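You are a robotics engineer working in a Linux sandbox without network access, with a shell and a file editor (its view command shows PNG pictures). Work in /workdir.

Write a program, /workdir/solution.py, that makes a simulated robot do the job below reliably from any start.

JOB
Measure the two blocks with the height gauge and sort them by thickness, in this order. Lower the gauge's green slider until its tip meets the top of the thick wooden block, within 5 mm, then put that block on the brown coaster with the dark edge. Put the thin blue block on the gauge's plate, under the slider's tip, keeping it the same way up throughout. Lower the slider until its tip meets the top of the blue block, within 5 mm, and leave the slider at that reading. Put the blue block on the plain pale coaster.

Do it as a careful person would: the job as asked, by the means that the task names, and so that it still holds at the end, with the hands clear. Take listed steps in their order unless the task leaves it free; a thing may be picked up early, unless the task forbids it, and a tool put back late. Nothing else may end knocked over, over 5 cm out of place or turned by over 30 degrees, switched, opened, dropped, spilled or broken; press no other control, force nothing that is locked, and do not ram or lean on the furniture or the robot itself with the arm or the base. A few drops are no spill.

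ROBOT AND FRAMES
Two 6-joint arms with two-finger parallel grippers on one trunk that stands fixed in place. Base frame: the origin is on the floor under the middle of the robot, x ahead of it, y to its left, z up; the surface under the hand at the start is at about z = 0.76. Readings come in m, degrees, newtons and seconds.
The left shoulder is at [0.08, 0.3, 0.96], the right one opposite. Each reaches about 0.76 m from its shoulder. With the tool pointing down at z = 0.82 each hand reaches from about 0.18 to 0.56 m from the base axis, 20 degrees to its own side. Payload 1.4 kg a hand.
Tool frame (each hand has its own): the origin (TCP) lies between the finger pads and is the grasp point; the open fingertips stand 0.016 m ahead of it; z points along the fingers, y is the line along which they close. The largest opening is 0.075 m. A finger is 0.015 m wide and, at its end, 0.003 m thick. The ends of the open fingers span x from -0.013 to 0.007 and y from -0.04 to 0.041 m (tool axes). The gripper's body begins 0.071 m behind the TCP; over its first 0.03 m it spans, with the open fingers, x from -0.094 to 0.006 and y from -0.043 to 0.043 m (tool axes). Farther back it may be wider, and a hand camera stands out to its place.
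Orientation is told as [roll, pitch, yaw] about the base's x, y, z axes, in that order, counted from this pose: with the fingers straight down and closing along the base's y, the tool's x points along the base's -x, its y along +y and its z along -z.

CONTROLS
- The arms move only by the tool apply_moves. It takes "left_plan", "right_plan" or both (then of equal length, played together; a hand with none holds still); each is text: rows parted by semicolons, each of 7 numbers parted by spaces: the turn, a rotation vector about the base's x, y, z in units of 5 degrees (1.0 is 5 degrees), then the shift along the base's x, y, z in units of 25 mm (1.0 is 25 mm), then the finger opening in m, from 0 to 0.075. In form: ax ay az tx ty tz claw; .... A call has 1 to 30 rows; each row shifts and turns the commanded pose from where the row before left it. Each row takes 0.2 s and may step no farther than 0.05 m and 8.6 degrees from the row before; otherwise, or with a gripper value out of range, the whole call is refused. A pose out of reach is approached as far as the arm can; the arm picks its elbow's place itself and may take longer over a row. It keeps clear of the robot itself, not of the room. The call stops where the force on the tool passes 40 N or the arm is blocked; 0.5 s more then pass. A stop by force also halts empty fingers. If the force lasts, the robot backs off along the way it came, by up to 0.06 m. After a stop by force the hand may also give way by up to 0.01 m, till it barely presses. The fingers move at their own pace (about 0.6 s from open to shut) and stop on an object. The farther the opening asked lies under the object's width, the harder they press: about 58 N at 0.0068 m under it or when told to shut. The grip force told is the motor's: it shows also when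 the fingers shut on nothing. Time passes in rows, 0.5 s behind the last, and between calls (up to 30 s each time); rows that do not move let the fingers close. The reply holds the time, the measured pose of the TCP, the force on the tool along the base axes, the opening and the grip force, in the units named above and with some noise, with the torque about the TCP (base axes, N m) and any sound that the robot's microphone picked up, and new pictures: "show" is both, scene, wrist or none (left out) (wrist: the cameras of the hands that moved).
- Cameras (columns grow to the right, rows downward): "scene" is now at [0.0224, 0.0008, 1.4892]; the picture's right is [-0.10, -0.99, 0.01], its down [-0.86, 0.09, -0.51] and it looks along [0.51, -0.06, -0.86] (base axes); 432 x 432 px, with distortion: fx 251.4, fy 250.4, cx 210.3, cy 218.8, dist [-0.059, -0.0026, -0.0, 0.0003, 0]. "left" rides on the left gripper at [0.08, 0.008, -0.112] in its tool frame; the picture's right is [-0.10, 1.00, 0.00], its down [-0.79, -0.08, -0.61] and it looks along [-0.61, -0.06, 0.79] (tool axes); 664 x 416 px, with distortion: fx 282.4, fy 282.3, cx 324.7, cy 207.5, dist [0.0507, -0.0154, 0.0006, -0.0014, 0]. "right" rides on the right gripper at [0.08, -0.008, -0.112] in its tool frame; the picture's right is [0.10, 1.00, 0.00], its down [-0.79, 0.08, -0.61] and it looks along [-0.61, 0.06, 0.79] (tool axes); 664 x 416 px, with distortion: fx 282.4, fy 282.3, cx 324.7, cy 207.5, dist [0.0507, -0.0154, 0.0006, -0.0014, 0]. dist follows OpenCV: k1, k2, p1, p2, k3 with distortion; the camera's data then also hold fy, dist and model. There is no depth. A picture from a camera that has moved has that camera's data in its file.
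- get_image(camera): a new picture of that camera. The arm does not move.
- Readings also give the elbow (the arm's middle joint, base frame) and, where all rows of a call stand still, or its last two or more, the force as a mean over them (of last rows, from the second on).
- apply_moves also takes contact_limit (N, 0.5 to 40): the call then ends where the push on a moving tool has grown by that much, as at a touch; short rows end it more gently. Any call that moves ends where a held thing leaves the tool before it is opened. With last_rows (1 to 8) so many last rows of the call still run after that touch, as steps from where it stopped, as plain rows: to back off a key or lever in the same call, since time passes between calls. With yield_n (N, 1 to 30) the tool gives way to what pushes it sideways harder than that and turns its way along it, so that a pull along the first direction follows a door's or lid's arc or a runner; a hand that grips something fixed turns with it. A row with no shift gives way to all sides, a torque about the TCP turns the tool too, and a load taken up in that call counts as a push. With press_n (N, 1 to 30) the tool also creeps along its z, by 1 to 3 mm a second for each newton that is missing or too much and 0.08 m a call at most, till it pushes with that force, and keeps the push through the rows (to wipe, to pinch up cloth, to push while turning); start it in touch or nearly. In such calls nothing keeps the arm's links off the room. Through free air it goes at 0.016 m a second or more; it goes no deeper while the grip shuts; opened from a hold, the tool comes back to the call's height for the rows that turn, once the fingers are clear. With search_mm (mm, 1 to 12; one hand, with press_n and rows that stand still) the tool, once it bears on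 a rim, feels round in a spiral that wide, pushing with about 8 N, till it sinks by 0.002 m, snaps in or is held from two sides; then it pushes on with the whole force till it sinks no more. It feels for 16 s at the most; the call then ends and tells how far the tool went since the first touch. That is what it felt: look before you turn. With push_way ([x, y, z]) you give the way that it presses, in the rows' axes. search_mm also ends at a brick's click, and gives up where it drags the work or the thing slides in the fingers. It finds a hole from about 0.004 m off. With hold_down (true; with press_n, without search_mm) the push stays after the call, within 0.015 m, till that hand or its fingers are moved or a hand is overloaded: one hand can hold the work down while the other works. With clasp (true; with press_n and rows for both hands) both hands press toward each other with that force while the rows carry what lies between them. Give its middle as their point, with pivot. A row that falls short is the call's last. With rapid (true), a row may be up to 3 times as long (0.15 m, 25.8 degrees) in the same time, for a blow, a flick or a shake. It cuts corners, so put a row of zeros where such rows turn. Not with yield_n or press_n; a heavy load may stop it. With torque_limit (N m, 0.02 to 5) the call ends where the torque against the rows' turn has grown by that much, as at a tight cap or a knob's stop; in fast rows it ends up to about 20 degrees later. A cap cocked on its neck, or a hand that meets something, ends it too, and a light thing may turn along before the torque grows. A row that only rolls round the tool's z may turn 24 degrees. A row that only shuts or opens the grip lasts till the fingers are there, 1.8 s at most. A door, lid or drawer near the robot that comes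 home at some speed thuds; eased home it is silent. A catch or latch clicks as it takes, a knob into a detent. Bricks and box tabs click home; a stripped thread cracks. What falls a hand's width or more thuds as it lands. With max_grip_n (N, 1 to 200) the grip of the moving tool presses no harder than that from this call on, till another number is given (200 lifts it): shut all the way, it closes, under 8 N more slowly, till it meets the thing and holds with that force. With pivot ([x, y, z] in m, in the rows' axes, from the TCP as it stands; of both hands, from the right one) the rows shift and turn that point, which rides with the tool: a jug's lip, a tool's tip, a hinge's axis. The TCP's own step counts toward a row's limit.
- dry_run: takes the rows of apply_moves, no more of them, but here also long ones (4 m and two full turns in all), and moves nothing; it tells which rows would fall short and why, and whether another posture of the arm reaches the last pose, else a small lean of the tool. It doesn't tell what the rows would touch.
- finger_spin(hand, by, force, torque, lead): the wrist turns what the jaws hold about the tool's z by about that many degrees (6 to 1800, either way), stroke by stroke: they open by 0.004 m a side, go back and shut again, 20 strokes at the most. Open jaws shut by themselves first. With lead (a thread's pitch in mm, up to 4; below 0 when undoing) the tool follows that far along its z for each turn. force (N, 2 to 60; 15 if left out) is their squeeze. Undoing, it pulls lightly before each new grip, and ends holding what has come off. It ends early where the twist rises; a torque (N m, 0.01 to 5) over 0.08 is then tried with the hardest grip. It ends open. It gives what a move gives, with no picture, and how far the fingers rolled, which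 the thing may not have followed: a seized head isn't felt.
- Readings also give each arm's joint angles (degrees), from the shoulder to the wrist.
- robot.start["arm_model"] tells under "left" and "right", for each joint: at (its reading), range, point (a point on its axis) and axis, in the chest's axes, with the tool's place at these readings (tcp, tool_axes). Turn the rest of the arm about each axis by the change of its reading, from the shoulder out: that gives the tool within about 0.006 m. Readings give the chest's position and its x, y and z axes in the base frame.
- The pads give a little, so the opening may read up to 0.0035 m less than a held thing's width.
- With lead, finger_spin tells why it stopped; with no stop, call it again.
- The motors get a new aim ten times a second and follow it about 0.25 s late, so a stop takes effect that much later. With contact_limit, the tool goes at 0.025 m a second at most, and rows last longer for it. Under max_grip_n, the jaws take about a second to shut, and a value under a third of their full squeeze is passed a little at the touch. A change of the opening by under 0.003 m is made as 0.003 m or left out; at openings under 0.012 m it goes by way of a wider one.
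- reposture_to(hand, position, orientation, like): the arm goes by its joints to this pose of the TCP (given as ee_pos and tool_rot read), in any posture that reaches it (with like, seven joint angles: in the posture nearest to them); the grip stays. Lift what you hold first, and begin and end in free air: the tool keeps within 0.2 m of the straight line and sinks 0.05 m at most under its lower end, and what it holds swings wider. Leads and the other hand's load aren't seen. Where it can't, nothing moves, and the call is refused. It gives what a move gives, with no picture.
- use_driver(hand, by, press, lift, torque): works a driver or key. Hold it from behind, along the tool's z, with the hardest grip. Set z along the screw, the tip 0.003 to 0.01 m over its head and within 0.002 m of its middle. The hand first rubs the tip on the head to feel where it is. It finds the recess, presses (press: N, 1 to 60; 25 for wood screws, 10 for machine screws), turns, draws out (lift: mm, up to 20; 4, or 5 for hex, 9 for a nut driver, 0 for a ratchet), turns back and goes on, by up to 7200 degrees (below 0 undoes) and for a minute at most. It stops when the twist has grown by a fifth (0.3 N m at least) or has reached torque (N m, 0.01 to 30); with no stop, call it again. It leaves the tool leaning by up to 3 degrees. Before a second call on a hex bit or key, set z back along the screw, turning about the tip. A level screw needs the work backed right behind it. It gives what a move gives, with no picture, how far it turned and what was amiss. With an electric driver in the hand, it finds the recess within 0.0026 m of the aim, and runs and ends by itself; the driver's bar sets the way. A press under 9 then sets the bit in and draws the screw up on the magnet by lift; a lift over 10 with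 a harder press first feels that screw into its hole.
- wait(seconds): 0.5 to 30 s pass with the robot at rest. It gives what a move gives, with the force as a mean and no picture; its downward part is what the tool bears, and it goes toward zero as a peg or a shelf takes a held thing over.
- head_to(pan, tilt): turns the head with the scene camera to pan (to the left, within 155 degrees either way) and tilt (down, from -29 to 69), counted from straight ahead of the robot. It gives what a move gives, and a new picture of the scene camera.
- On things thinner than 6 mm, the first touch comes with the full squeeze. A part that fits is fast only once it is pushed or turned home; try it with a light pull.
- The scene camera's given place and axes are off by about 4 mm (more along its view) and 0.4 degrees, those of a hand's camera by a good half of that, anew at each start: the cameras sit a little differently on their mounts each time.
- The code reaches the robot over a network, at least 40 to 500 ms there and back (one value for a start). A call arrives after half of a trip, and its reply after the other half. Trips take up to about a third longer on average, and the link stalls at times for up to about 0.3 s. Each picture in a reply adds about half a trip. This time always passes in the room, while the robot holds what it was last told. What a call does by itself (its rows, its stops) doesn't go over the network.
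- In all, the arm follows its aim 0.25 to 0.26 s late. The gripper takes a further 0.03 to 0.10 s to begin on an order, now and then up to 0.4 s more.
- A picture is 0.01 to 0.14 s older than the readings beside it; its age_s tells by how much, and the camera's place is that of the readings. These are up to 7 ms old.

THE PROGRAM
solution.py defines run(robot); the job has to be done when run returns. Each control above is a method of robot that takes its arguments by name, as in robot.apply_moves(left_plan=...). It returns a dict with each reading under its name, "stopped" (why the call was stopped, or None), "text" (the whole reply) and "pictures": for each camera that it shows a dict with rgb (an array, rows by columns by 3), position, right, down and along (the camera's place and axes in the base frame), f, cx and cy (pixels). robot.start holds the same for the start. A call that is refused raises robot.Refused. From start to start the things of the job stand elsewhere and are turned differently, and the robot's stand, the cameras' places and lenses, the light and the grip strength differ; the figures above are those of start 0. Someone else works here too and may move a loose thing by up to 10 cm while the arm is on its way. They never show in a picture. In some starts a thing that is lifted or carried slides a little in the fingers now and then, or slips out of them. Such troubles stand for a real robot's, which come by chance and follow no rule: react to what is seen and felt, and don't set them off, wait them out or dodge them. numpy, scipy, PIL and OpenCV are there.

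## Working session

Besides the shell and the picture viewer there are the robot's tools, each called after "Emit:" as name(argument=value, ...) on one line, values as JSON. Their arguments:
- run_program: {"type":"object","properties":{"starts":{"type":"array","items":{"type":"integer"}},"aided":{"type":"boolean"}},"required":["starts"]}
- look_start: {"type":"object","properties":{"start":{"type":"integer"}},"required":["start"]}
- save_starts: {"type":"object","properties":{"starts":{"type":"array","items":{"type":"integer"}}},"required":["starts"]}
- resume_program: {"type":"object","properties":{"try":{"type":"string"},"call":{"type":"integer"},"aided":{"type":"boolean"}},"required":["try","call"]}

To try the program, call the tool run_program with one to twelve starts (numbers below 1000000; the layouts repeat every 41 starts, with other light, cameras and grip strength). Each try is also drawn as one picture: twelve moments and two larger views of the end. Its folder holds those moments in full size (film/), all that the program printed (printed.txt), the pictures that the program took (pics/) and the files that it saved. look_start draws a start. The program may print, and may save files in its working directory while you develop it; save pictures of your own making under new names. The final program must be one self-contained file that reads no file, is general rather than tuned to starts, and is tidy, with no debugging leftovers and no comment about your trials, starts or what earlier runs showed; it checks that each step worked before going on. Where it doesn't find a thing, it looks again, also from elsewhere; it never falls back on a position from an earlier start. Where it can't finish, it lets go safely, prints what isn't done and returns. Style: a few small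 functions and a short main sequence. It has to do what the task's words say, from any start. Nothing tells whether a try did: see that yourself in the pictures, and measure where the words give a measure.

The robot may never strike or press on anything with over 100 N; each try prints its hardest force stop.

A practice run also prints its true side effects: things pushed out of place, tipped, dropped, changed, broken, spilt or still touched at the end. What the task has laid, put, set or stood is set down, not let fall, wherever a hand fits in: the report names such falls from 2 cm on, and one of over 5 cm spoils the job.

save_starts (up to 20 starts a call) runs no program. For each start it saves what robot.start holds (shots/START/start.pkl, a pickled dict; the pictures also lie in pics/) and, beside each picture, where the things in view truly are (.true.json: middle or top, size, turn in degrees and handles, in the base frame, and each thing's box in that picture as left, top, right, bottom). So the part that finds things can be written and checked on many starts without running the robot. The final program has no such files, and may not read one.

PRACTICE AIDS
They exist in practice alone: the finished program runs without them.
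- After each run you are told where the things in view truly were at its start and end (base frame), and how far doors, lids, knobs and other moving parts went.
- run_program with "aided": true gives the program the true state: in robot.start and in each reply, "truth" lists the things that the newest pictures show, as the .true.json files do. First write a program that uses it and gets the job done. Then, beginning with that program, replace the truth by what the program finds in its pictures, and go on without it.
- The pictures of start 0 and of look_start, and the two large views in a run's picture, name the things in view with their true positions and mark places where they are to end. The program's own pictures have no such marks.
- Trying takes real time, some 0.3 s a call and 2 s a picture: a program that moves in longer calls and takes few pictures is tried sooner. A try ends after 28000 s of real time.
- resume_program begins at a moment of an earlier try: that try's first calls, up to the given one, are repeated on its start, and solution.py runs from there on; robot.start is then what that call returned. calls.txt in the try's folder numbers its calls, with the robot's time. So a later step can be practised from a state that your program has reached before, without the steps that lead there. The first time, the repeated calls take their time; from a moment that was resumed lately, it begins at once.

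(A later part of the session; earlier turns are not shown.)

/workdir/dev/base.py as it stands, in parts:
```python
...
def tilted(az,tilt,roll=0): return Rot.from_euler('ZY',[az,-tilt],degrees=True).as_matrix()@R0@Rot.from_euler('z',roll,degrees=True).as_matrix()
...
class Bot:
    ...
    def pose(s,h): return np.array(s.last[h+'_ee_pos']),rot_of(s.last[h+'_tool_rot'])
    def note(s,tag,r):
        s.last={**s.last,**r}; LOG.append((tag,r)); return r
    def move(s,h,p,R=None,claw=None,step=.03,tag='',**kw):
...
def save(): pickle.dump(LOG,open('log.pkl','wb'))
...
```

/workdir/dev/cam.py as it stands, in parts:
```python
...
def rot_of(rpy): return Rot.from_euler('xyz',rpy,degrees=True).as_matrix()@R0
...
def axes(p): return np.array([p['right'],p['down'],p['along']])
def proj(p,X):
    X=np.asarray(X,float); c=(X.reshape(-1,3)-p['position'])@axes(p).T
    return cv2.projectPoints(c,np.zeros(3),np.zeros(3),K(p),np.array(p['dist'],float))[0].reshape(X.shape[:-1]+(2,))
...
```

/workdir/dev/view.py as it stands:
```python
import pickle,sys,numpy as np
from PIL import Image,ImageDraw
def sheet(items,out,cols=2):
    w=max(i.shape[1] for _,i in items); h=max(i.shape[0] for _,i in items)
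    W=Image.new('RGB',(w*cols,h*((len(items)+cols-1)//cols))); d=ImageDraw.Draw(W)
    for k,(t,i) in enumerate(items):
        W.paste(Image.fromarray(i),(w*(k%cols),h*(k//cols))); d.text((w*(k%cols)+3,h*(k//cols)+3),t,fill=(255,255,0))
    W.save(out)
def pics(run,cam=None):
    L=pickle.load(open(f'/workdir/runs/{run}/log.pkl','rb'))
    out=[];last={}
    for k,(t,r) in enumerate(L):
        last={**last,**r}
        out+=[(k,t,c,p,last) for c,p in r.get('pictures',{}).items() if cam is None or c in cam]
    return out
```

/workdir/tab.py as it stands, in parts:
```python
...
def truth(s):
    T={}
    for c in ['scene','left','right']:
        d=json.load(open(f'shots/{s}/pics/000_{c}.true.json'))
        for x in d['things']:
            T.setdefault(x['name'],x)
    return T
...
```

View /workdir/m0.png

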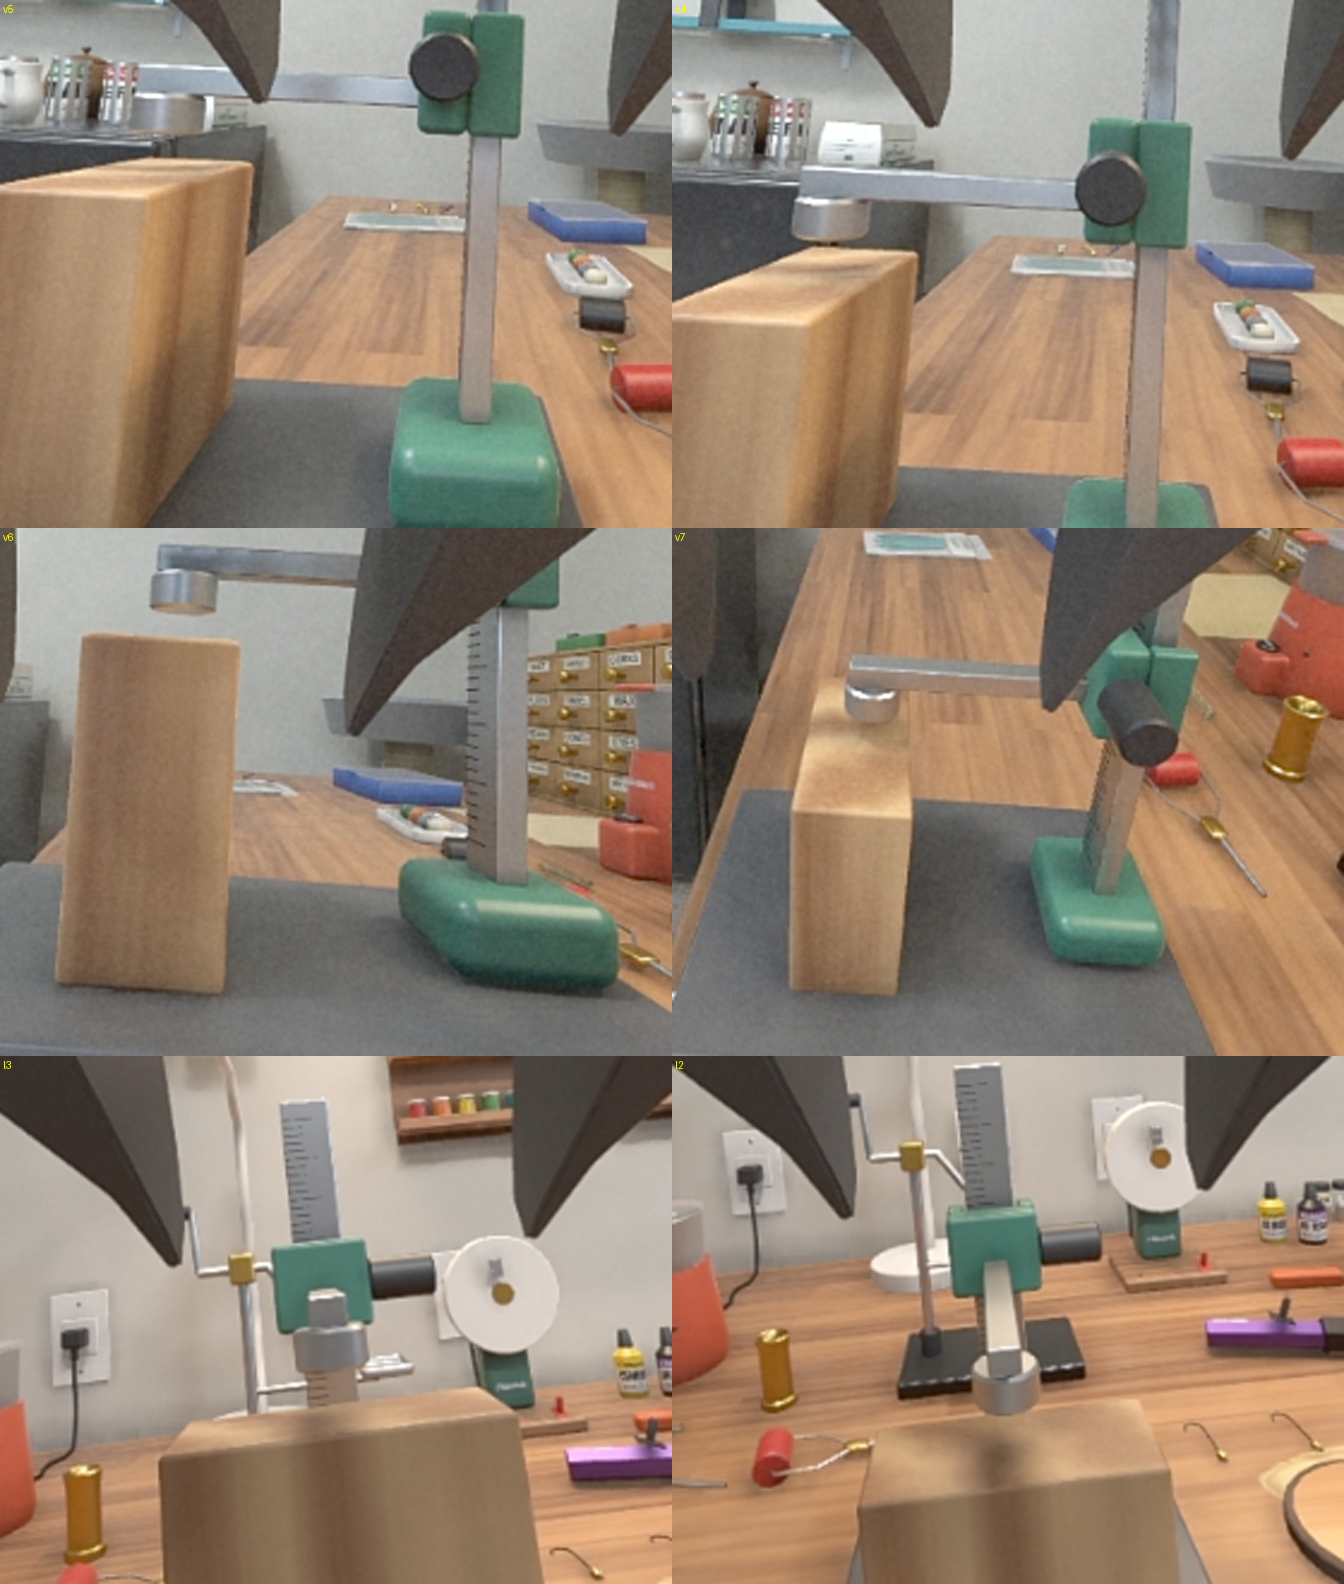

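```bash
cd /workdir; cat > dev/geo.py <<'E'
import sys; sys.path.insert(0,'/workdir/dev')
from view import *; from cam import *
from scipy.optimize import least_squares
from scipy.ndimage import map_coordinates
import itertools
S8=np.array(list(itertools.product((-1,1),repeat=3)),float)
def rbox(lo,hi,r=0):
    lo,hi=np.array(lo,float),np.array(hi,float); c,h=(lo+hi)/2,(hi-lo)/2
    if r==0: return c+S8*h
    D=np.array([d for d in itertools.product((0,1),repeat=3) if any(d)],float); D/=np.linalg.norm(D,axis=1)[:,None]
    return (c+S8[:,None]*((h-r)+r*D)).reshape(-1,3)
def cyl(a,b,r,n=16):
    a,b=np.array(a,float),np.array(b,float); w=(b-a)/np.linalg.norm(b-a); e=np.cross(w,[1,0,0]); e/=np.linalg.norm(e); f=np.cross(w,e)
    t=np.arange(n)*2*np.pi/n; ring=r*(np.outer(np.cos(t),e)+np.outer(np.sin(t),f)); return np.r_[a+ring,b+ring]
P0=dict(fu0=.055,fu1=.10,fv=.03,fz=.817,cu0=.072,cu1=.08,cv=.012,cz=1.02,su0=.054,su1=.086,sv=.02,sz0=.909,sz1=.949,ku=.06,kz=.929,kr=.009,kv=-.055,az0=.915,az1=.925,av=.005,au=-.045,tu=-.035,tr=.01,tz=.9035)
def model(q):
    return dict(plate=rbox([-.11,-.08,.76],[.11,.08,.795],.002),wood=rbox([-.0625,-.05,.795],[-.0175,.05,.89],.001),
      foot=rbox([q['fu0'],-q['fv'],.795],[q['fu1'],q['fv'],q['fz']],.006),col=rbox([q['cu0'],-q['cv'],.81],[q['cu1'],q['cv'],q['cz']]),
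      slider=rbox([q['su0'],-q['sv'],q['sz0']],[q['su1'],q['sv'],q['sz1']],.002),knob=cyl([q['ku'],-.02,q['kz']],[q['ku'],q['kv'],q['kz']],q['kr']),
      arm=rbox([q['au'],-q['av'],q['az0']],[.055,q['av'],q['az1']]),tip=cyl([q['tu'],0,q['tz']],[q['tu'],0,q['az0']],q['tr']))
def corrected(p,tcp,e):
    D=Rot.from_rotvec(e[3:]).as_matrix()
    return dict(p,position=tcp+e[:3]+D@(p['position']-tcp),right=D@p['right'],down=D@p['down'],along=D@p['along'])
def hidden(X,o,M):
    h=np.zeros(len(X),bool)
    for n,v in M.items():
        lo,hi=v.min(0)+.0015,v.max(0)-.0015; d=o-X
        t0,t1=(lo-X)/d,(hi-X)/d; a,b=np.minimum(t0,t1).max(1),np.maximum(t0,t1).min(1)
        yield n,(a<b)&(b>0)
GM=None
def gmask(c):
    m=np.zeros((416,664),np.uint8)
    polys={'right':[[(250,155),(262,170),(246,295),(328,297),(328,335),(388,335),(388,175),(403,168),(440,220),(535,305),(475,416),(150,416),(95,315),(190,210)]],
           'left':[[(250,165),(262,175),(258,335),(320,335),(320,293),(402,290),(388,170),(402,155),(450,205),(552,315),(500,416),(165,416),(112,310)]]}
    cv2.fillPoly(m,[np.array(x) for x in polys[c]],1); return m
def samples(p,M,T,step=5):
    out=[]
    o=(p['position']-T[1])@T[0].T
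    for n,v in M.items():
        W=v@T[0]+T[1]; c=(W-p['position'])@axes(p).T
        if c[:,2].min()<.02: continue
        u=c[:,:2]/c[:,2:]*p['f']; h=cv2.convexHull(u.astype('float32'),returnPoints=False)[:,0]
        for i,j in zip(h,np.roll(h,-1)):
            L=np.linalg.norm(u[j]-u[i]); k=int(L/step+np.random.rand())
            if k<1: continue
            t=(np.arange(k)+.5)/k; X=v[i]+t[:,None]*(v[j]-v[i]); ok=np.ones(k,bool)
            for m,hh in hidden(X,o,M):
                if m!=n: ok&=~hh
            d=(u[j]-u[i])/L
            cc=((X@T[0]+T[1])-p['position'])@axes(p).T; ok&=np.abs(cc[:,0]/cc[:,2])<1.2; ok&=np.abs(cc[:,1]/cc[:,2])<.8
            out+=[(n,i,j,tt,np.array([d[1],-d[0]])) for tt in t[ok]]
    return out
def pts(S,M): return np.array([M[n][i]*(1-t)+M[n][j]*t for n,i,j,t,_ in S])
def feat(rgb):
    l=np.log(cv2.GaussianBlur(rgb.astype('float32'),(0,0),.8)+8)
    return np.stack([l[...,1]*.5,l[...,0]-l[...,1],l[...,2]-l[...,1]],-1)
def match(F,uv,N,mask,rng):
    s=np.arange(-rng-1,rng+1.01,.5); Q=uv[:,None]+s[:,None]*N[:,None]
    V=np.stack([map_coordinates(F[...,c],[Q[...,1],Q[...,0]],order=1,mode='nearest') for c in range(3)],-1)
    g=np.linalg.norm(V[:,4:]-V[:,:-4],axis=-1); s=s[2:-2]
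    bad=map_coordinates(mask,[Q[...,1],Q[...,0]],order=0,cval=1).max(1)>0
    k=(g*np.exp(-.5*(s/rng)**2)).argmax(1); return s[k],(g[np.arange(len(k)),k]>.08)&~bad
if __name__=='__main__':
    T=(np.array([[.70711,-.70711,0],[.70711,.70711,0],[0,0,1]]),np.array([.5515,.0141,0]))
    V=[(t,c,p,np.array(r[c+'_ee_pos']),r) for k,t,c,p,r in pics('004_start6',['right','left']) if t in('v1','v2','v3','v4','v5','v6','v7','v8','l1','l2','l3')]
    keys=list(P0); q=np.array([P0[k] for k in keys]); Es=np.zeros((len(V),6)); Fs=[feat(v[2]['rgb']) for v in V]
    M=model(P0)
    for i,(t,c,p,tcp,r) in enumerate(V):   # coarse shift
        S=samples(p,M,T); uv=proj(p,pts(S,M)@T[0]+T[1]); N=np.array([s[4] for s in S]); F=cv2.GaussianBlur(Fs[i],(0,0),1.5); m=gmask(c); best=(0,)
        for dx in range(-24,25,2):
            for dy in range(-24,25,2):
                a=np.round(uv+[dx,dy]+3*N).astype(int); b=np.round(uv+[dx,dy]-3*N).astype(int); cl=lambda a:(np.clip(a[:,1],0,415),np.clip(a[:,0],0,663))
                sc=(np.minimum(np.linalg.norm(F[cl(a)]-F[cl(b)],axis=1),.4)*(1-m[cl(a)])*(1-m[cl(b)])).sum()
                if sc>best[0]: best=(sc,dx,dy)
        w=(p['right']*best[2]-p['down']*best[1])/p['f']*.85; Es[i,3:]=w; Es[i,:3]=np.cross(w,tcp-p['position'])
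    for it,rng in enumerate([10,8,6,5,4,3,3,2,2]):
        M=model(dict(zip(keys,q))); D=[]
        for i,(t,c,p,tcp,r) in enumerate(V):
            pc=corrected(p,tcp,Es[i]); S=samples(pc,M,T); uv=proj(pc,pts(S,M)@T[0]+T[1]); N=np.array([s[4] for s in S]); s,ok=match(Fs[i],uv,N,gmask(c),rng)
            S=[x for x,o in zip(S,ok) if o]; D.append((S,(uv+s[:,None]*N)[ok],N[ok]))
        def one(i,e,M): S,uv,N=D[i]; return ((proj(corrected(V[i][2],V[i][3],e),pts(S,M)@T[0]+T[1])-uv)*N).sum(1)
        for gn in range(3):
            M=model(dict(zip(keys,q))); r=[one(i,Es[i],M) for i in range(len(V))]; n=[len(x) for x in r]; off=np.r_[0,np.cumsum(n)]
            J=np.zeros((off[-1],len(q)+6*len(V)))
            for k in range(len(q)):
                qq=q.copy(); qq[k]+=1e-5; MM=model(dict(zip(keys,qq))); J[:,k]=np.concatenate([one(i,Es[i],MM)-r[i] for i in range(len(V))])/1e-5
            for i in range(len(V)):
                for k in range(6):
                    e=Es[i].copy(); e[k]+=1e-5; J[off[i]:off[i+1],len(q)+6*i+k]=(one(i,e,M)-r[i])/1e-5
            r=np.concatenate(r); w=1/(1+(r/(rng/3))**2); x=np.r_[q-np.array([P0[k] for k in keys]),Es.ravel()]
            pr=np.r_[np.full(len(q),1/(.0002 if it<1 else .003)),np.tile([1/.005]*3+[1/.04]*3,len(V))]**2
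            dx=-np.linalg.solve(J.T@(J*w[:,None])+np.diag(pr),J.T@(w*r)+pr*x); q+=dx[:len(q)]; Es+=dx[len(q):].reshape(-1,6)
        print(it,np.median(np.abs(r)),len(r))
    print({k:round(float(v),4) for k,v in zip(keys,q)})
    items=[]; M=model(dict(zip(keys,q)))
    for i,(t,c,p,tcp,r) in enumerate(V):
        R=rot_of(r[c+'_tool_rot']); print(t,Es[i,:3]*1000,np.degrees(Es[i,3:]).round(1),'tool',(R.T@Es[i,:3]*1000).round(1),np.degrees(R.T@Es[i,3:]).round(1),r[c+'_joint angles'])
        pc=corrected(p,tcp,Es[i]); S=samples(pc,M,T,3); uv=proj(pc,pts(S,M)@T[0]+T[1]); im=p['rgb'].copy()
        for u in uv: cv2.circle(im,tuple(np.round(u).astype(int)),0,(255,0,255),-1)
        items.append((t,im))
    sheet([items[i] for i in (0,3,5,6,7,8,9,10)],'/workdir/m0.png')
E
time python3 dev/geo.py
```

```text
0 0.7004271166149745 2739
1 0.4354323735451938 2721
2 0.4169494721558183 2686
3 0.4247696432865401 2700
4 0.4146283615899263 2706
5 0.32995348979568273 2682
6 0.38343287274380355 2674
7 0.06100534409919426 2708
8 0.05690324982152631 2672
{'fu0': 0.0513, 'fu1': 0.0999, 'fv': 0.0285, 'fz': 0.8204, 'cu0': 0.0707, 'cu1': 0.0805, 'cv': 0.0115, 'cz': 1.02, 'su0': 0.0531, 'su1': 0.0854, 'sv': 0.0214, 'sz0': 0.9097, 'sz1': 0.9484, 'ku': 0.0606, 'kz': 0.9289, 'kr': 0.0096, 'kv': -0.0517, 'az0': 0.917, 'az1': 0.9266, 'av': 0.006, 'au': -0.0448, 'tu': -0.0351, 'tr': 0.0117, 'tz': 0.9044}
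v1 [-3.8312 -7.2618 -4.0044] [-1.3  1.  -2.8] tool [ 8.8 -2.5 -0.2] [1.6 1.6 2.4] [23.6, 9.8, 0.0, 92.3, 50.9, 79.9, -18.1]
v2 [-0.6703 -4.3968 -7.7244] [-0.1  2.  -2.3] tool [ 8.5 -2.6  0.9] [1.3 1.5 2.3] [22.5, -0.2, 0.0, 118.8, 4.2, 70.8, -12.0]
v3 [ 0.4566 -5.2751 -6.8618] [-0.2  2.1 -2.6] tool [ 7.7 -4.   0.5] [1.6 1.6 2.4] [23.9, 7.4, 0.0, 119.5, -5.4, 72.0, -11.0]
v4 [-0.1711 -2.0469 -7.1103] [-0.   2.4 -2.6] tool [ 7.  -1.3  2.2] [1.5 1.7 2.7] [17.1, 16.4, 0.0, 108.3, -2.0, 66.3, -14.7]
v5 [-0.3876 -2.7164 -7.3373] [ 0.   2.3 -2.6] tool [ 7.5 -1.6  1.7] [1.4 1.6 2.7] [17.1, 19.2, 0.0, 111.5, -8.0, 66.0, -14.7]
v6 [ 0.731  -5.3966 -7.7028] [-0.4  2.2 -2.7] tool [ 8.3 -4.3  1. ] [1.7 1.8 2.4] [30.8, 18.4, 0.0, 125.3, -22.7, 77.4, -7.3]
v7 [-1.8517 -6.6021 -3.1875] [-1.3  0.4 -3. ] tool [ 6.7 -3.4 -0.3] [2.  1.2 2.2] [32.7, 23.2, 0.0, 73.8, 52.9, 83.7, -10.3]
v8 [-6.068  -2.337  -4.6782] [-0.1  0.6 -2.8] tool [ 7.6 -2.3  1.1] [1.5 0.6 2.4] [-0.2, -2.3, 0.0, 104.4, 48.4, 89.7, -0.7]
l1 [-6.8814  1.4432  9.7417] [-1.5 -2.8  0.3] tool [ -2.6  -3.8 -11.1] [-0.8 -3.   0.4] [16.0, -4.4, 0.0, 112.6, 31.0, 70.6, -20.9]
l2 [-6.4578  0.1293 10.1288] [-1.5 -2.5 -0. ] tool [ -3.8  -4.5 -10.5] [-0.5 -2.8  0.5] [22.1, 9.8, 0.0, 97.7, 30.3, 74.1, -16.7]
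l3 [-9.777   0.3947 10.5087] [-1.5 -2.7 -0.4] tool [ -5.5  -6.6 -11.6] [-0.1 -3.   0.9] [20.0, 8.4, 0.0, 123.7, -9.3, 68.9, -13.5]
real	0m9.280s
user	0m11.917s
sys	0m0.188s
```

View /workdir/m0.png

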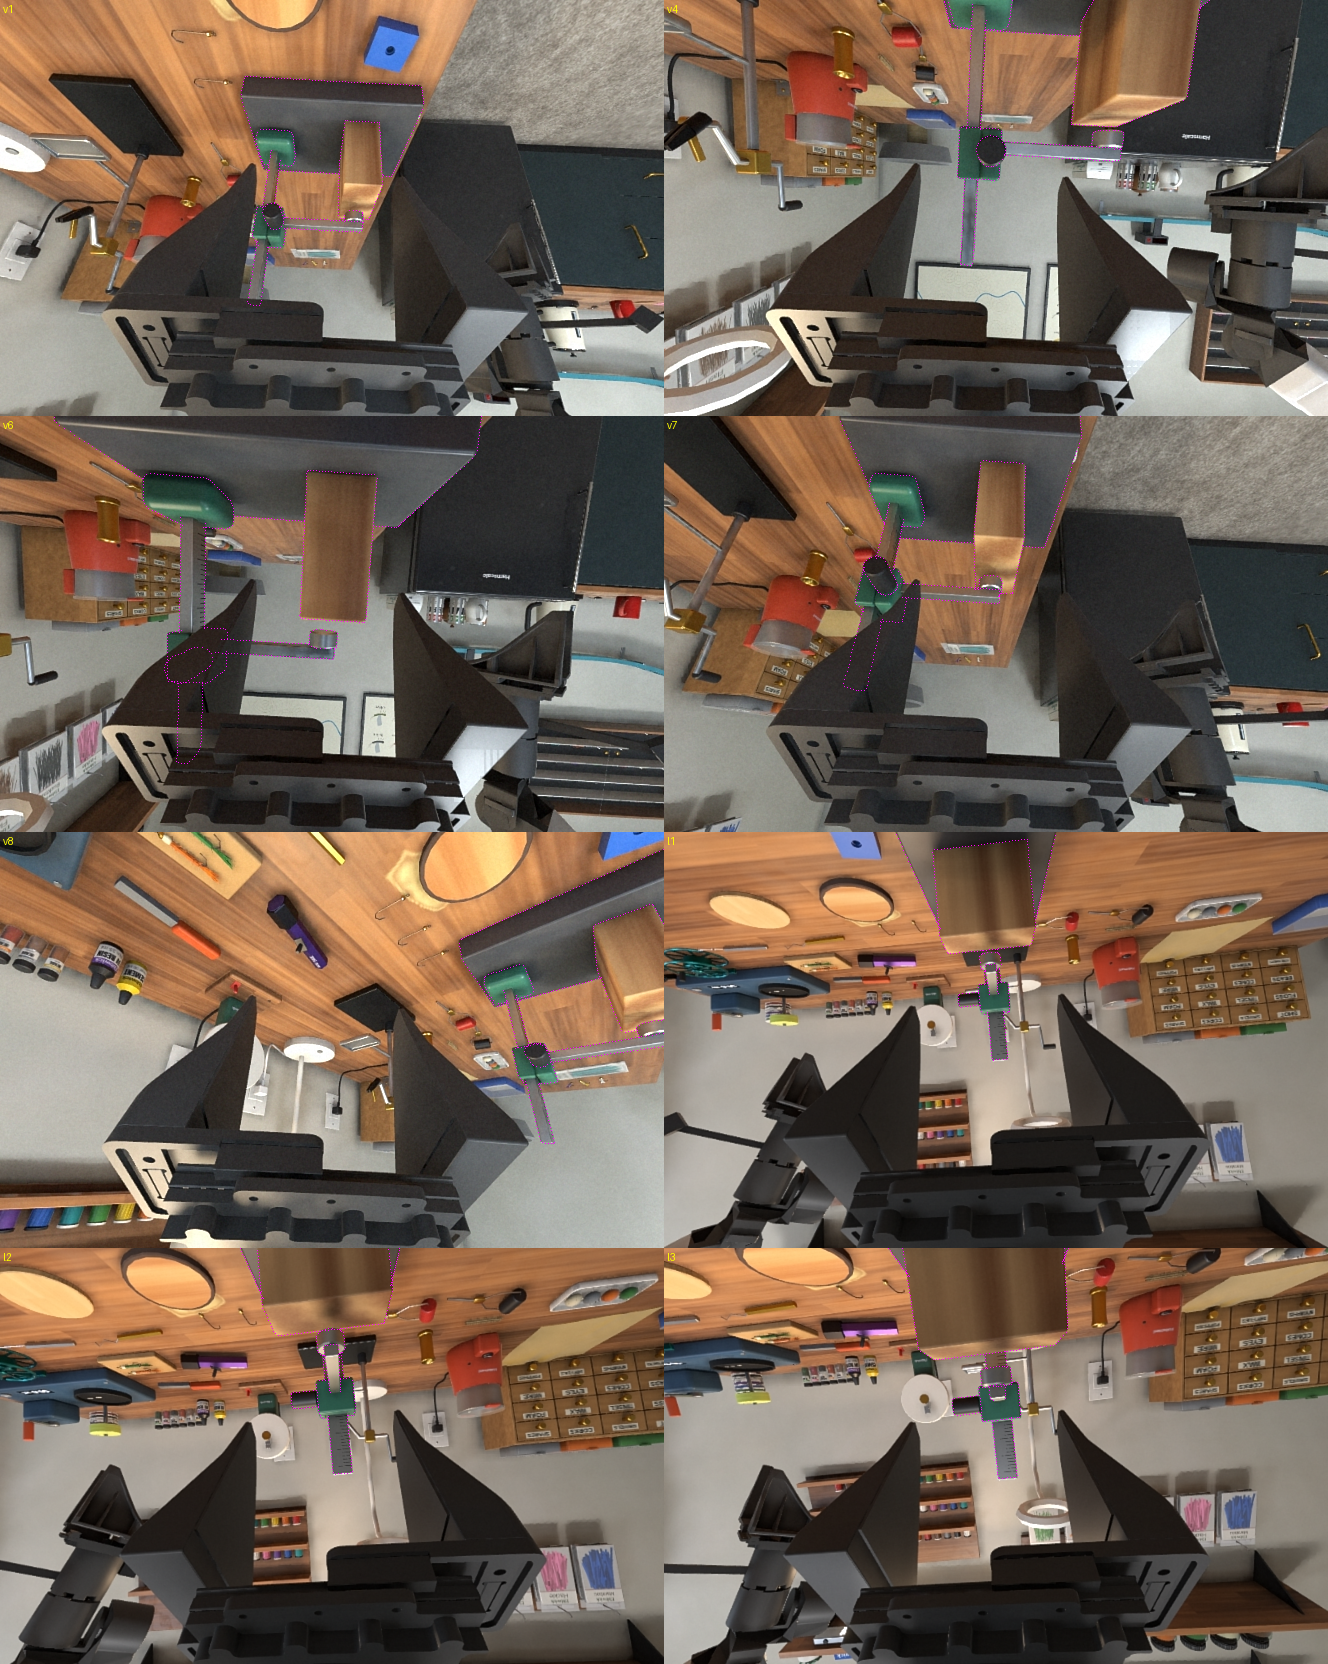

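```bash
cd /workdir; cat > t5.py <<'E'
import sys; sys.path.insert(0,'dev')
from view import *; from cam import *; from tab import truth
items=[]
for s,z in ((6,.893),(8,.893),(5,.76),(8,.76)):
    st=pickle.load(open(f'shots/{s}/start.pkl','rb')); p=st['pictures']['scene']
    if z>.8: x,y=np.meshgrid(np.linspace(.4,-.2,400),np.linspace(.5,-.5,667),indexing='ij'); X=np.stack([x,y,0*x+z],-1); sc=667
    else:
        T=truth(s); yw=np.radians(T['wood block']['yaw']+90); U=np.array([np.cos(yw),np.sin(yw),0]); V=np.array([-U[1],U[0],0]); G=np.array(T['wood block']['centre'])+.04*U; G[2]=z
        x,y=np.meshgrid(np.linspace(.4,-.2,400),np.linspace(.3,-.7,667),indexing='ij'); X=G+x[...,None]*U+y[...,None]*V
    uv=proj(p,X).astype('float32'); im=cv2.remap(p['rgb'],uv[...,0],uv[...,1],cv2.INTER_CUBIC)
    for i in range(7):
        for j in range(11): cv2.circle(im,(int(j*66.7),int(i*66.7)),2,(255,0,0) if (i==4 or j==(5 if z>.8 else 3)) else (0,255,255),-1)
    items.append((f'{s} {z}',im))
sheet(items,'m0.png')
for s in range(40):
    T=truth(s); yw=np.radians(T['wood block']['yaw']+90); U=np.array([np.cos(yw),np.sin(yw),0]); V=np.array([-U[1],U[0],0]); G=np.array(T['wood block']['centre'])+.04*U
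    print(s,G[:2].round(3),*[(n[:5],((np.array(T[n]['centre'])-G)@np.array([U,V]).T).round(3).tolist()) for n in ('printed mounting block','coaster','birch coaster blank')])
E
python3 t5.py
```

```text
0 [0.516 0.05 ] ('print', [-0.084, -0.153]) ('coast', [0.058, -0.171]) ('birch', [-0.07, -0.378])
1 [0.622 0.014] ('print', [-0.102, -0.151]) ('coast', [0.06, -0.19]) ('birch', [-0.065, -0.293])
2 [0.622 0.014] ('print', [-0.102, -0.182]) ('coast', [0.012, -0.215]) ('birch', [-0.021, -0.36])
3 [0.622 0.014] ('print', [-0.104, -0.173]) ('coast', [0.03, -0.17]) ('birch', [-0.074, -0.327])
4 [ 0.516 -0.021] ('print', [-0.077, -0.183]) ('coast', [0.05, -0.161]) ('birch', [0.006, -0.383])
5 [ 0.551 -0.056] ('print', [-0.087, -0.124]) ('coast', [0.065, -0.168]) ('birch', [0.069, -0.365])
6 [0.551 0.014] ('print', [-0.057, -0.132]) ('coast', [0.06, -0.19]) ('birch', [0.06, -0.35])
7 [0.551 0.014] ('print', [-0.106, -0.143]) ('coast', [0.073, -0.247]) ('birch', [-0.084, -0.385])
8 [0.43 0.4 ] ('print', [-0.066, -0.127]) ('coast', [0.051, -0.156]) ('birch', [0.063, -0.347])
9 [0.693 0.014] ('print', [-0.047, -0.273]) ('coast', [0.012, -0.158]) ('birch', [-0.084, -0.419])
10 [0.551 0.014] ('print', [-0.102, -0.182]) ('coast', [0.017, -0.144]) ('birch', [0.053, -0.319])
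11 [0.622 0.014] ('print', [-0.07, -0.135]) ('coast', [0.081, -0.251]) ('birch', [-0.049, -0.371])
12 [ 0.587 -0.021] ('print', [-0.077, -0.22]) ('coast', [0.046, -0.196]) ('birch', [-0.043, -0.342])
13 [ 0.551 -0.056] ('print', [-0.058, -0.15]) ('coast', [0.069, -0.15]) ('birch', [-0.077, -0.31])
14 [0.58 0.2 ] ('print', [-0.086, -0.191]) ('coast', [0.071, -0.283]) ('birch', [-0.076, -0.394])
15 [0.551 0.014] ('print', [-0.059, -0.124]) ('coast', [0.088, -0.282]) ('birch', [-0.073, -0.233])
16 [0.551 0.014] ('print', [-0.044, -0.141]) ('coast', [0.054, -0.176]) ('birch', [-0.056, -0.385])
17 [0.693 0.014] ('print', [-0.097, -0.141]) ('coast', [0.075, -0.266]) ('birch', [-0.024, -0.416])
18 [0.693 0.014] ('print', [-0.082, -0.139]) ('coast', [0.082, -0.296]) ('birch', [-0.067, -0.267])
19 [0.622 0.014] ('print', [-0.073, -0.146]) ('coast', [0.042, -0.165]) ('birch', [-0.019, -0.35])
20 [0.53 0.25] ('print', [-0.101, -0.139]) ('coast', [0.073, -0.272]) ('birch', [0.015, -0.406])
21 [0.622 0.014] ('print', [-0.106, -0.154]) ('coast', [0.072, -0.297]) ('birch', [-0.071, -0.348])
22 [0.587 0.05 ] ('print', [-0.051, -0.178]) ('coast', [0.079, -0.315]) ('birch', [-0.078, -0.305])
23 [0.551 0.014] ('print', [-0.105, -0.221]) ('coast', [0.08, -0.267]) ('birch', [-0.059, -0.392])
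24 [0.551 0.014] ('print', [-0.091, -0.163]) ('coast', [0.06, -0.19]) ('birch', [-0.059, -0.264])
25 [ 0.551 -0.056] ('print', [-0.055, -0.213]) ('coast', [0.048, -0.197]) ('birch', [-0.043, -0.387])
26 [ 0.587 -0.021] ('print', [-0.072, -0.176]) ('coast', [0.086, -0.277]) ('birch', [-0.063, -0.322])
27 [0.622 0.014] ('print', [-0.065, -0.204]) ('coast', [0.055, -0.28]) ('birch', [-0.092, -0.404])
28 [ 0.587 -0.021] ('print', [-0.089, -0.15]) ('coast', [0.041, -0.153]) ('birch', [0.028, -0.284])
29 [ 0.587 -0.021] ('print', [-0.102, -0.209]) ('coast', [0.056, -0.144]) ('birch', [-0.077, -0.371])
30 [0.587 0.05 ] ('print', [-0.032, -0.206]) ('coast', [0.074, -0.264]) ('birch', [-0.092, -0.352])
31 [0.551 0.014] ('print', [-0.052, -0.145]) ('coast', [-0.027, -0.27]) ('birch', [-0.035, -0.422])
32 [ 0.587 -0.021] ('print', [-0.091, -0.195]) ('coast', [0.089, -0.262]) ('birch', [-0.017, -0.416])
33 [ 0.587 -0.021] ('print', [-0.033, -0.273]) ('coast', [0.029, -0.161]) ('birch', [0.021, -0.382])
34 [0.693 0.014] ('print', [-0.032, -0.235]) ('coast', [0.067, -0.252]) ('birch', [-0.041, -0.409])
35 [0.58 0.2 ] ('print', [-0.079, -0.191]) ('coast', [0.046, -0.203]) ('birch', [-0.004, -0.409])
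36 [0.551 0.014] ('print', [-0.083, -0.124]) ('coast', [0.077, -0.306]) ('birch', [-0.083, -0.378])
37 [0.551 0.014] ('print', [-0.108, -0.18]) ('coast', [0.053, -0.175]) ('birch', [0.072, -0.334])
38 [ 0.516 -0.021] ('print', [-0.058, -0.136]) ('coast', [0.064, -0.202]) ('birch', [0.032, -0.321])
39 [0.551 0.014] ('print', [-0.095, -0.158]) ('coast', [0.029, -0.168]) ('birch', [0.067, -0.319])
```

View /workdir/m0.png

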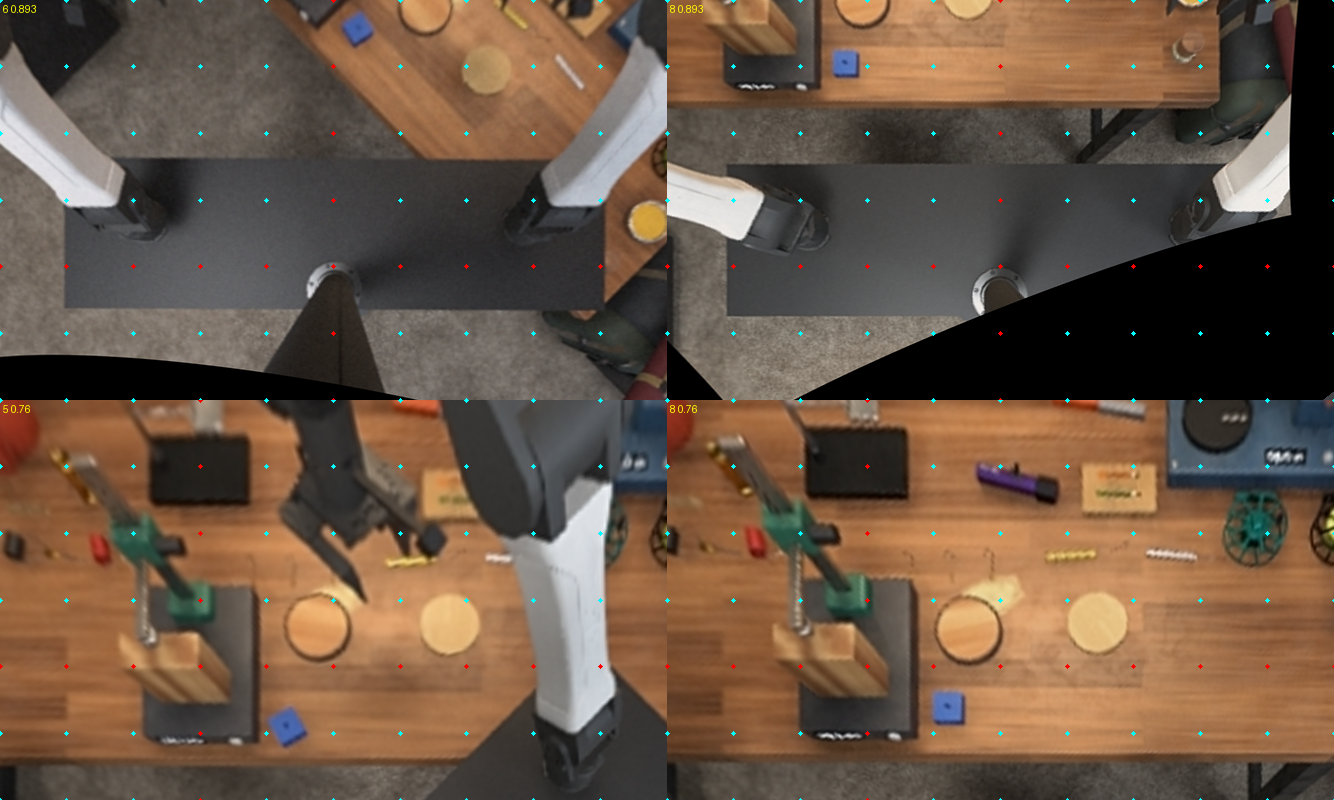

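```bash
cd /workdir; cat > dev/e3.py <<'E'
def run(robot):
    b=Bot(robot); h='right'
    def sl(r): return [x['now'] for x in r['truth'] if x['name']=='gauge slider']
    def rel(d,n=1,claw=None,tag='',**kw):
        if claw is not None: b.claw[h]=claw
        p0,_=b.pose(h); t0=b.last['t']
        row='0 0 0 %.4f %.4f %.4f %.4f'%(*(np.array(d)/n/.025),b.claw[h])
        r=b.note(tag,robot.apply_moves(right_plan=';'.join([row]*n),**kw)); p,R=b.pose(h)
        print(tag,np.array(d)*1000,'moved',(p-p0)*1000,'at',p,r['right_tool_rot'],'F',r['right_contact_force'],'w',r['right_gripper_width'],r['right_grip_force'],r['stopped'],'dt %.1f'%(r['t']-t0),sl(r))
        return r
    def settle(p,tag):
        for k in range(3): rel(p-b.pose(h)[0],2,tag=tag+' settle')
        print('   err',(b.pose(h)[0]-p)*1000)
    try:
        G=np.array([.5515,.014,0]); U=np.array([.7071,-.7071,0]); V=np.array([.7071,.7071,0]); Z=np.array([0,0,1.])
        eps=np.array([-.0004,-.0027,-.0073]); D=Rot.from_rotvec([0,2.3,-2.6],degrees=True).as_matrix()
        g=lambda u,v,z:G+u*U+v*V+z*Z-eps
        R=D.T@tilted(45,60)
        b.move(h,g(0.06,-.10,.96),R,claw=.045,tag='pre',show='wrist')
        settle(g(0.06,-.10,.96),'pre')
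        rel(g(.06,-.045,.933)-b.pose(h)[0],6,tag='in'); settle(g(.06,-.045,.933),'in')
        rel([0,0,0],1,tag='look',show='wrist')
        r=rel([0,0,0],3,claw=0,tag='grip',show='wrist'); print(r['text'])
        for k in range(7): rel([0,0,-.004],2,tag='down')
        rel([0,0,0],3,tag='still',show='wrist')
        for k in range(8): rel([0,0,.004],2,tag='up')
        r=rel([0,0,-.04],8,tag='down contact',contact_limit=12,show='wrist'); print(r['text'])
        rel([0,0,0],3,tag='still')
        rel([0,0,0],3,claw=.045,tag='open',show='wrist')
        rel([0,0,0],3,claw=0,tag='shut')
        r=rel([0,0,.03],6,tag='up contact',contact_limit=12,show='wrist')
        rel([0,0,0],3,claw=.045,tag='open',show='wrist')
        rel(g(0.06,-.10,.96)-b.pose(h)[0],6,tag='out',show='wrist')
        # wood
        rel(g(-.04,-.11,.90)-b.pose(h)[0],8,claw=.075,tag='prewood'); settle(g(-.04,-.09,.868),'prewood'); rel([0,0,0],1,tag='look',show='wrist')
        rel(g(-.04,-.022,.868)-b.pose(h)[0],7,tag='in'); settle(g(-.04,-.022,.868),'in'); rel([0,0,0],1,tag='look',show='wrist')
        r=rel([0,0,0],3,claw=0,tag='grip',show='wrist')
        r=rel([0,0,.006],2,tag='lift',show='wrist'); print([x for x in r['truth'] if 'wood' in x['name']])
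        r=rel(-.1*V,10,tag='out',show='both'); print([x for x in r['truth'] if 'wood' in x['name']])
        r=rel(g(.06,-.212,.874)-b.pose(h)[0],14,tag='over',show='both'); print([x for x in r['truth'] if 'wood' in x['name']])
        r=rel([0,0,-.05],10,tag='set',contact_limit=5,show='both'); print([x for x in r['truth'] if 'wood' in x['name']])
        rel([0,0,0],3,claw=.075,tag='open',show='wrist')
        rel(-.05*V+.04*Z,6,tag='out',show='both')
        b.cmd[h]=b.pose(h); b.move(h,[.2,-.5,1.02],tilted(-55,30),tag='park',show='both')
        b.move('left',[.2,.5,1.02],tilted(55,30),tag='park',show='both')
    finally: save()
E
cat dev/base.py dev/e3.py > solution.py
python3 - <<'E'
import sys; sys.path.insert(0,'/workdir/dev')
from view import *; from cam import *; from tab import truth
os_,ds=[],[]
for s,uv in ((8,(166,1*912-864)),(9,(673-432,890-864)),(4,(190,3)),(5,(578-432,516-432)),(6,(1088-864,455-432)),(0,(232,25)),(1,(675-432,63))):
    if s==4: continue
    st=pickle.load(open(f'shots/{s}/start.pkl','rb')); p=st['pictures']['scene']
    T=truth(s); yw=np.radians(T['wood block']['yaw']+90); U=np.array([np.cos(yw),np.sin(yw),0]); V=np.array([-U[1],U[0],0]); G=np.array(T['wood block']['centre'])+.04*U; G[2]=0
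    M=np.array([U,V,[0,0,1]]); os_.append(M@(p['position']-G)); ds.append(M@ray(p,uv))
print('lamp ring centre (gauge frame)',tri(os_,ds))
E
```

```text
lamp ring centre (gauge frame) [0.2631 0.0158 1.2264]
```

Emit:
run_program(starts=[6], aided=true)

```text
start 6: the program ran to its end; ended at 92 s after 52 calls; force stops 0; side effects: none; picture: runs/006_start6/film.png
truly, at the start (base frame, m): gauge slider middle [0.579, -0.021, 0.926], slid to 0.0015 (shut 0.0, open 0.109); wood block middle [0.523, 0.042, 0.842], turned -135.0 degrees; coaster middle [0.46, -0.163, 0.765], turned -135.0 degrees; printed mounting block middle [0.418, -0.039, 0.768], turned -56.0 degrees; gauge plate top [0.527, 0.039, 0.795], turned -135.0 degrees; birch coaster blank middle [0.346, -0.276, 0.764], turned -52.0 degrees; whip finisher middle [0.438, -0.343, 0.764], turned -131.0 degrees; resin head fly middle [0.454, -0.428, 0.775], turned -135.0 degrees; dubbing pick middle [0.328, -0.442, 0.764], turned -140.0 degrees; bead head hook middle [0.528, -0.224, 0.762], turned 135.0 degrees; cork pad middle [0.467, -0.438, 0.766], turned -135.0 degrees; resin head fly middle [0.474, -0.448, 0.775], turned -135.0 degrees; ultraviolet torch switch middle [0.575, -0.337, 0.792], turned to -18.0 degrees (shut -18.0, open 18.0); ultraviolet torch middle [0.576, -0.336, 0.773], turned -60.0 degrees; gauge clear button middle [0.437, 0.058, 0.778], slid to -0.0 (shut 0.0, open 0.003); blue block hole neck middle [0.418, -0.039, 0.771], slid to -0.0 (shut 0.0, open 0.005)
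truly, at the end (base frame, m): gauge slider middle [0.579, -0.021, 0.92], slid to 0.0067 (shut 0.0, open 0.109); wood block middle [0.46, -0.164, 0.817], turned -135.0 degrees; coaster middle [0.46, -0.163, 0.765], turned -135.0 degrees; printed mounting block middle [0.418, -0.039, 0.768], turned -56.0 degrees; gauge plate top [0.527, 0.039, 0.795], turned -135.0 degrees; birch coaster blank middle [0.346, -0.276, 0.764], turned -52.0 degrees; fly reel middle [0.281, -0.536, 0.783], turned -135.0 degrees; fly reel middle [0.19, -0.628, 0.783], turned -135.0 degrees; line winder crank middle [0.317, -0.685, 0.854], turned to 0.0 degrees (shut 0.0, open 360.0); line winder zero button middle [0.272, -0.668, 0.792], slid to -0.0 (shut 0.0, open 0.003); dubbing pick middle [0.328, -0.442, 0.764], turned -140.0 degrees; line winder cradle middle [0.424, -0.594, 0.794], turned to 0.0 degrees (shut 0.0, open 360.0); line winder supply spool middle [0.431, -0.672, 0.854], turned to 0.0 degrees (shut 0.0, open 360.0); resin head fly middle [0.454, -0.428, 0.775], turned -135.0 degrees; resin head fly middle [0.474, -0.448, 0.775], turned -135.0 degrees; cork pad middle [0.467, -0.438, 0.766], turned -135.0 degrees
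truly, parts that move: gauge slider slides from 0 (shut) to 109 (open) mm: 1.5 at the start, 1.4 to 15 on the way, 6.7 at the end; ultraviolet torch switch turns from -18 (shut) to 18 (open) degrees: -18 at the start, -18 to -18 on the way, -18 at the end; gauge clear button slides from 0 (shut) to 3 (open) mm: -0 at the start, -0 to -0 on the way, -0 at the end; blue block hole neck slides from 0 (shut) to 5 (open) mm: -0 at the start, -0 to -0 on the way, -0 at the end; rotary vise cam lever turns from 0 (shut) to 70 (open) degrees: 70 at the start, 70 to 70 on the way, 70 at the end; rotary vise crank turns from 0 (shut) to 360 (open) degrees: 0 at the start, 0 to 0 on the way, 0 at the end; line winder crank turns from 0 (shut) to 360 (open) degrees: 0 at the start, 0 to 0 on the way, 0 at the end; line winder zero button slides from 0 (shut) to 3 (open) mm: -0 at the start, -0 to -0 on the way, -0 at the end
 [0.0065]
in settle [-1.1402 -1.4722 -3.3   ] moved [-1.9 -1.3 -4.4] at [0.5073 0.0296 0.8742] [-4.0, -61.9, 51.0] F [0.3, -0.5, 2.9] w 0.075 0.1 None dt 1.3 [0.0065]
in settle [ 0.7598 -0.1722  1.1   ] moved [ 0.  -0.1 -0.2] at [0.5073 0.0295 0.874 ] [-3.9, -61.9, 51.0] F [-0.7, -1.1, 1.3] w 0.075 0.1 None dt 1.3 [0.0065]
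   err [-0.7598  0.0722 -1.3   ]
look [0 0 0] moved [ 0.   0.  -0.1] at [0.5073 0.0295 0.8739] [-3.9, -61.9, 51.0] F [-0.5, -0.3, 1.4] w 0.075 0.0 None dt 1.0 [0.0065]
grip [0 0 0] moved [ 0.1 -0.2  0. ] at [0.5074 0.0293 0.8739] [-3.7, -61.9, 50.8] F [-0.5, -0.7, 2.8] w 0.0446 55.5 None dt 1.9 [0.0066]
lift [0. 0. 6.] moved [-0.1  0.3  0.5] at [0.5073 0.0296 0.8744] [-3.7, -61.9, 50.9] F [-1.5, -0.6, -0.9] w 0.0446 56.1 None dt 1.4 [0.0066]
[{'name': 'wood block', 'centre': [0.524, 0.042, 0.843], 'size': [0.1, 0.045, 0.095], 'yaw': -135.0, 'tilt': 0, 'foot_top_z': [0.795, 0.89]}]
out [-70.71 -70.71  -0.  ] moved [-68.4 -66.8  -0.7] at [ 0.4389 -0.0372  0.8737] [-4.1, -61.9, 51.1] F [4.5, 4.1, -1.7] w 0.0446 56.0 None dt 3.1 [0.0067]
[{'name': 'wood block', 'centre': [0.455, -0.023, 0.842], 'size': [0.1, 0.045, 0.095], 'yaw': -135.0, 'tilt': 0, 'foot_top_z': [0.795, 0.89]}]
over [   5.5208 -138.4312    7.6   ] moved [  -5.8 -146.    -9.3] at [ 0.4331 -0.1832  0.8644] [0.5, -58.4, 46.2] F [3.2, 1.3, -6.5] w 0.0446 56.0 None dt 4.1 [0.0067]
[{'name': 'wood block', 'centre': [0.446, -0.168, 0.832], 'size': [0.1, 0.045, 0.095], 'yaw': -136.0, 'tilt': 5, 'foot_top_z': [0.781, 0.884]}]
set [  0.   0. -50.] moved [ 11.4   2.8 -16.7] at [ 0.4445 -0.1804  0.8477] [-4.6, -61.7, 51.3] F [1.0, -0.1, 0.4] w 0.0446 56.2 stopped in row 9 (right hand): the force on the tool changed by as much as was asked; the commanded pose now lies on the row's line, as far along as the tool got dt 3.0 [0.0067]
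[{'name': 'wood block', 'centre': [0.46, -0.164, 0.818], 'size': [0.1, 0.045, 0.095], 'yaw': -135.0, 'tilt': 1, 'foot_top_z': [0.77, 0.865]}]
open [0 0 0] moved [-0.2  0.5  0. ] at [ 0.4443 -0.1799  0.8477] [-4.6, -61.7, 51.4] F [1.2, 1.2, -2.2] w 0.0747 0.0 None dt 2.1 [0.0067]
out [-35.355 -35.355  40.   ] moved [-35.7 -35.5  39. ] at [ 0.4086 -0.2154  0.8867] [-4.1, -61.5, 50.7] F [3.0, 0.9, -1.4] w 0.0747 0.2 None dt 2.2 [0.0067]
park right cmd [ 0.2  -0.5   1.02] err [-2.5  1.9 -1.9] [ 0.1 -0.6  0.8] F [-0.2, 2.7, -2.4] w 0.0747 0.1 None t 88.1
park left cmd [0.2  0.5  1.02] err [ 2.   0.7 -4.8] [-0.4  0.4  0.2] F [1.6, -2.1, -2.5] w 0.075 0.0 None t 91.5
```

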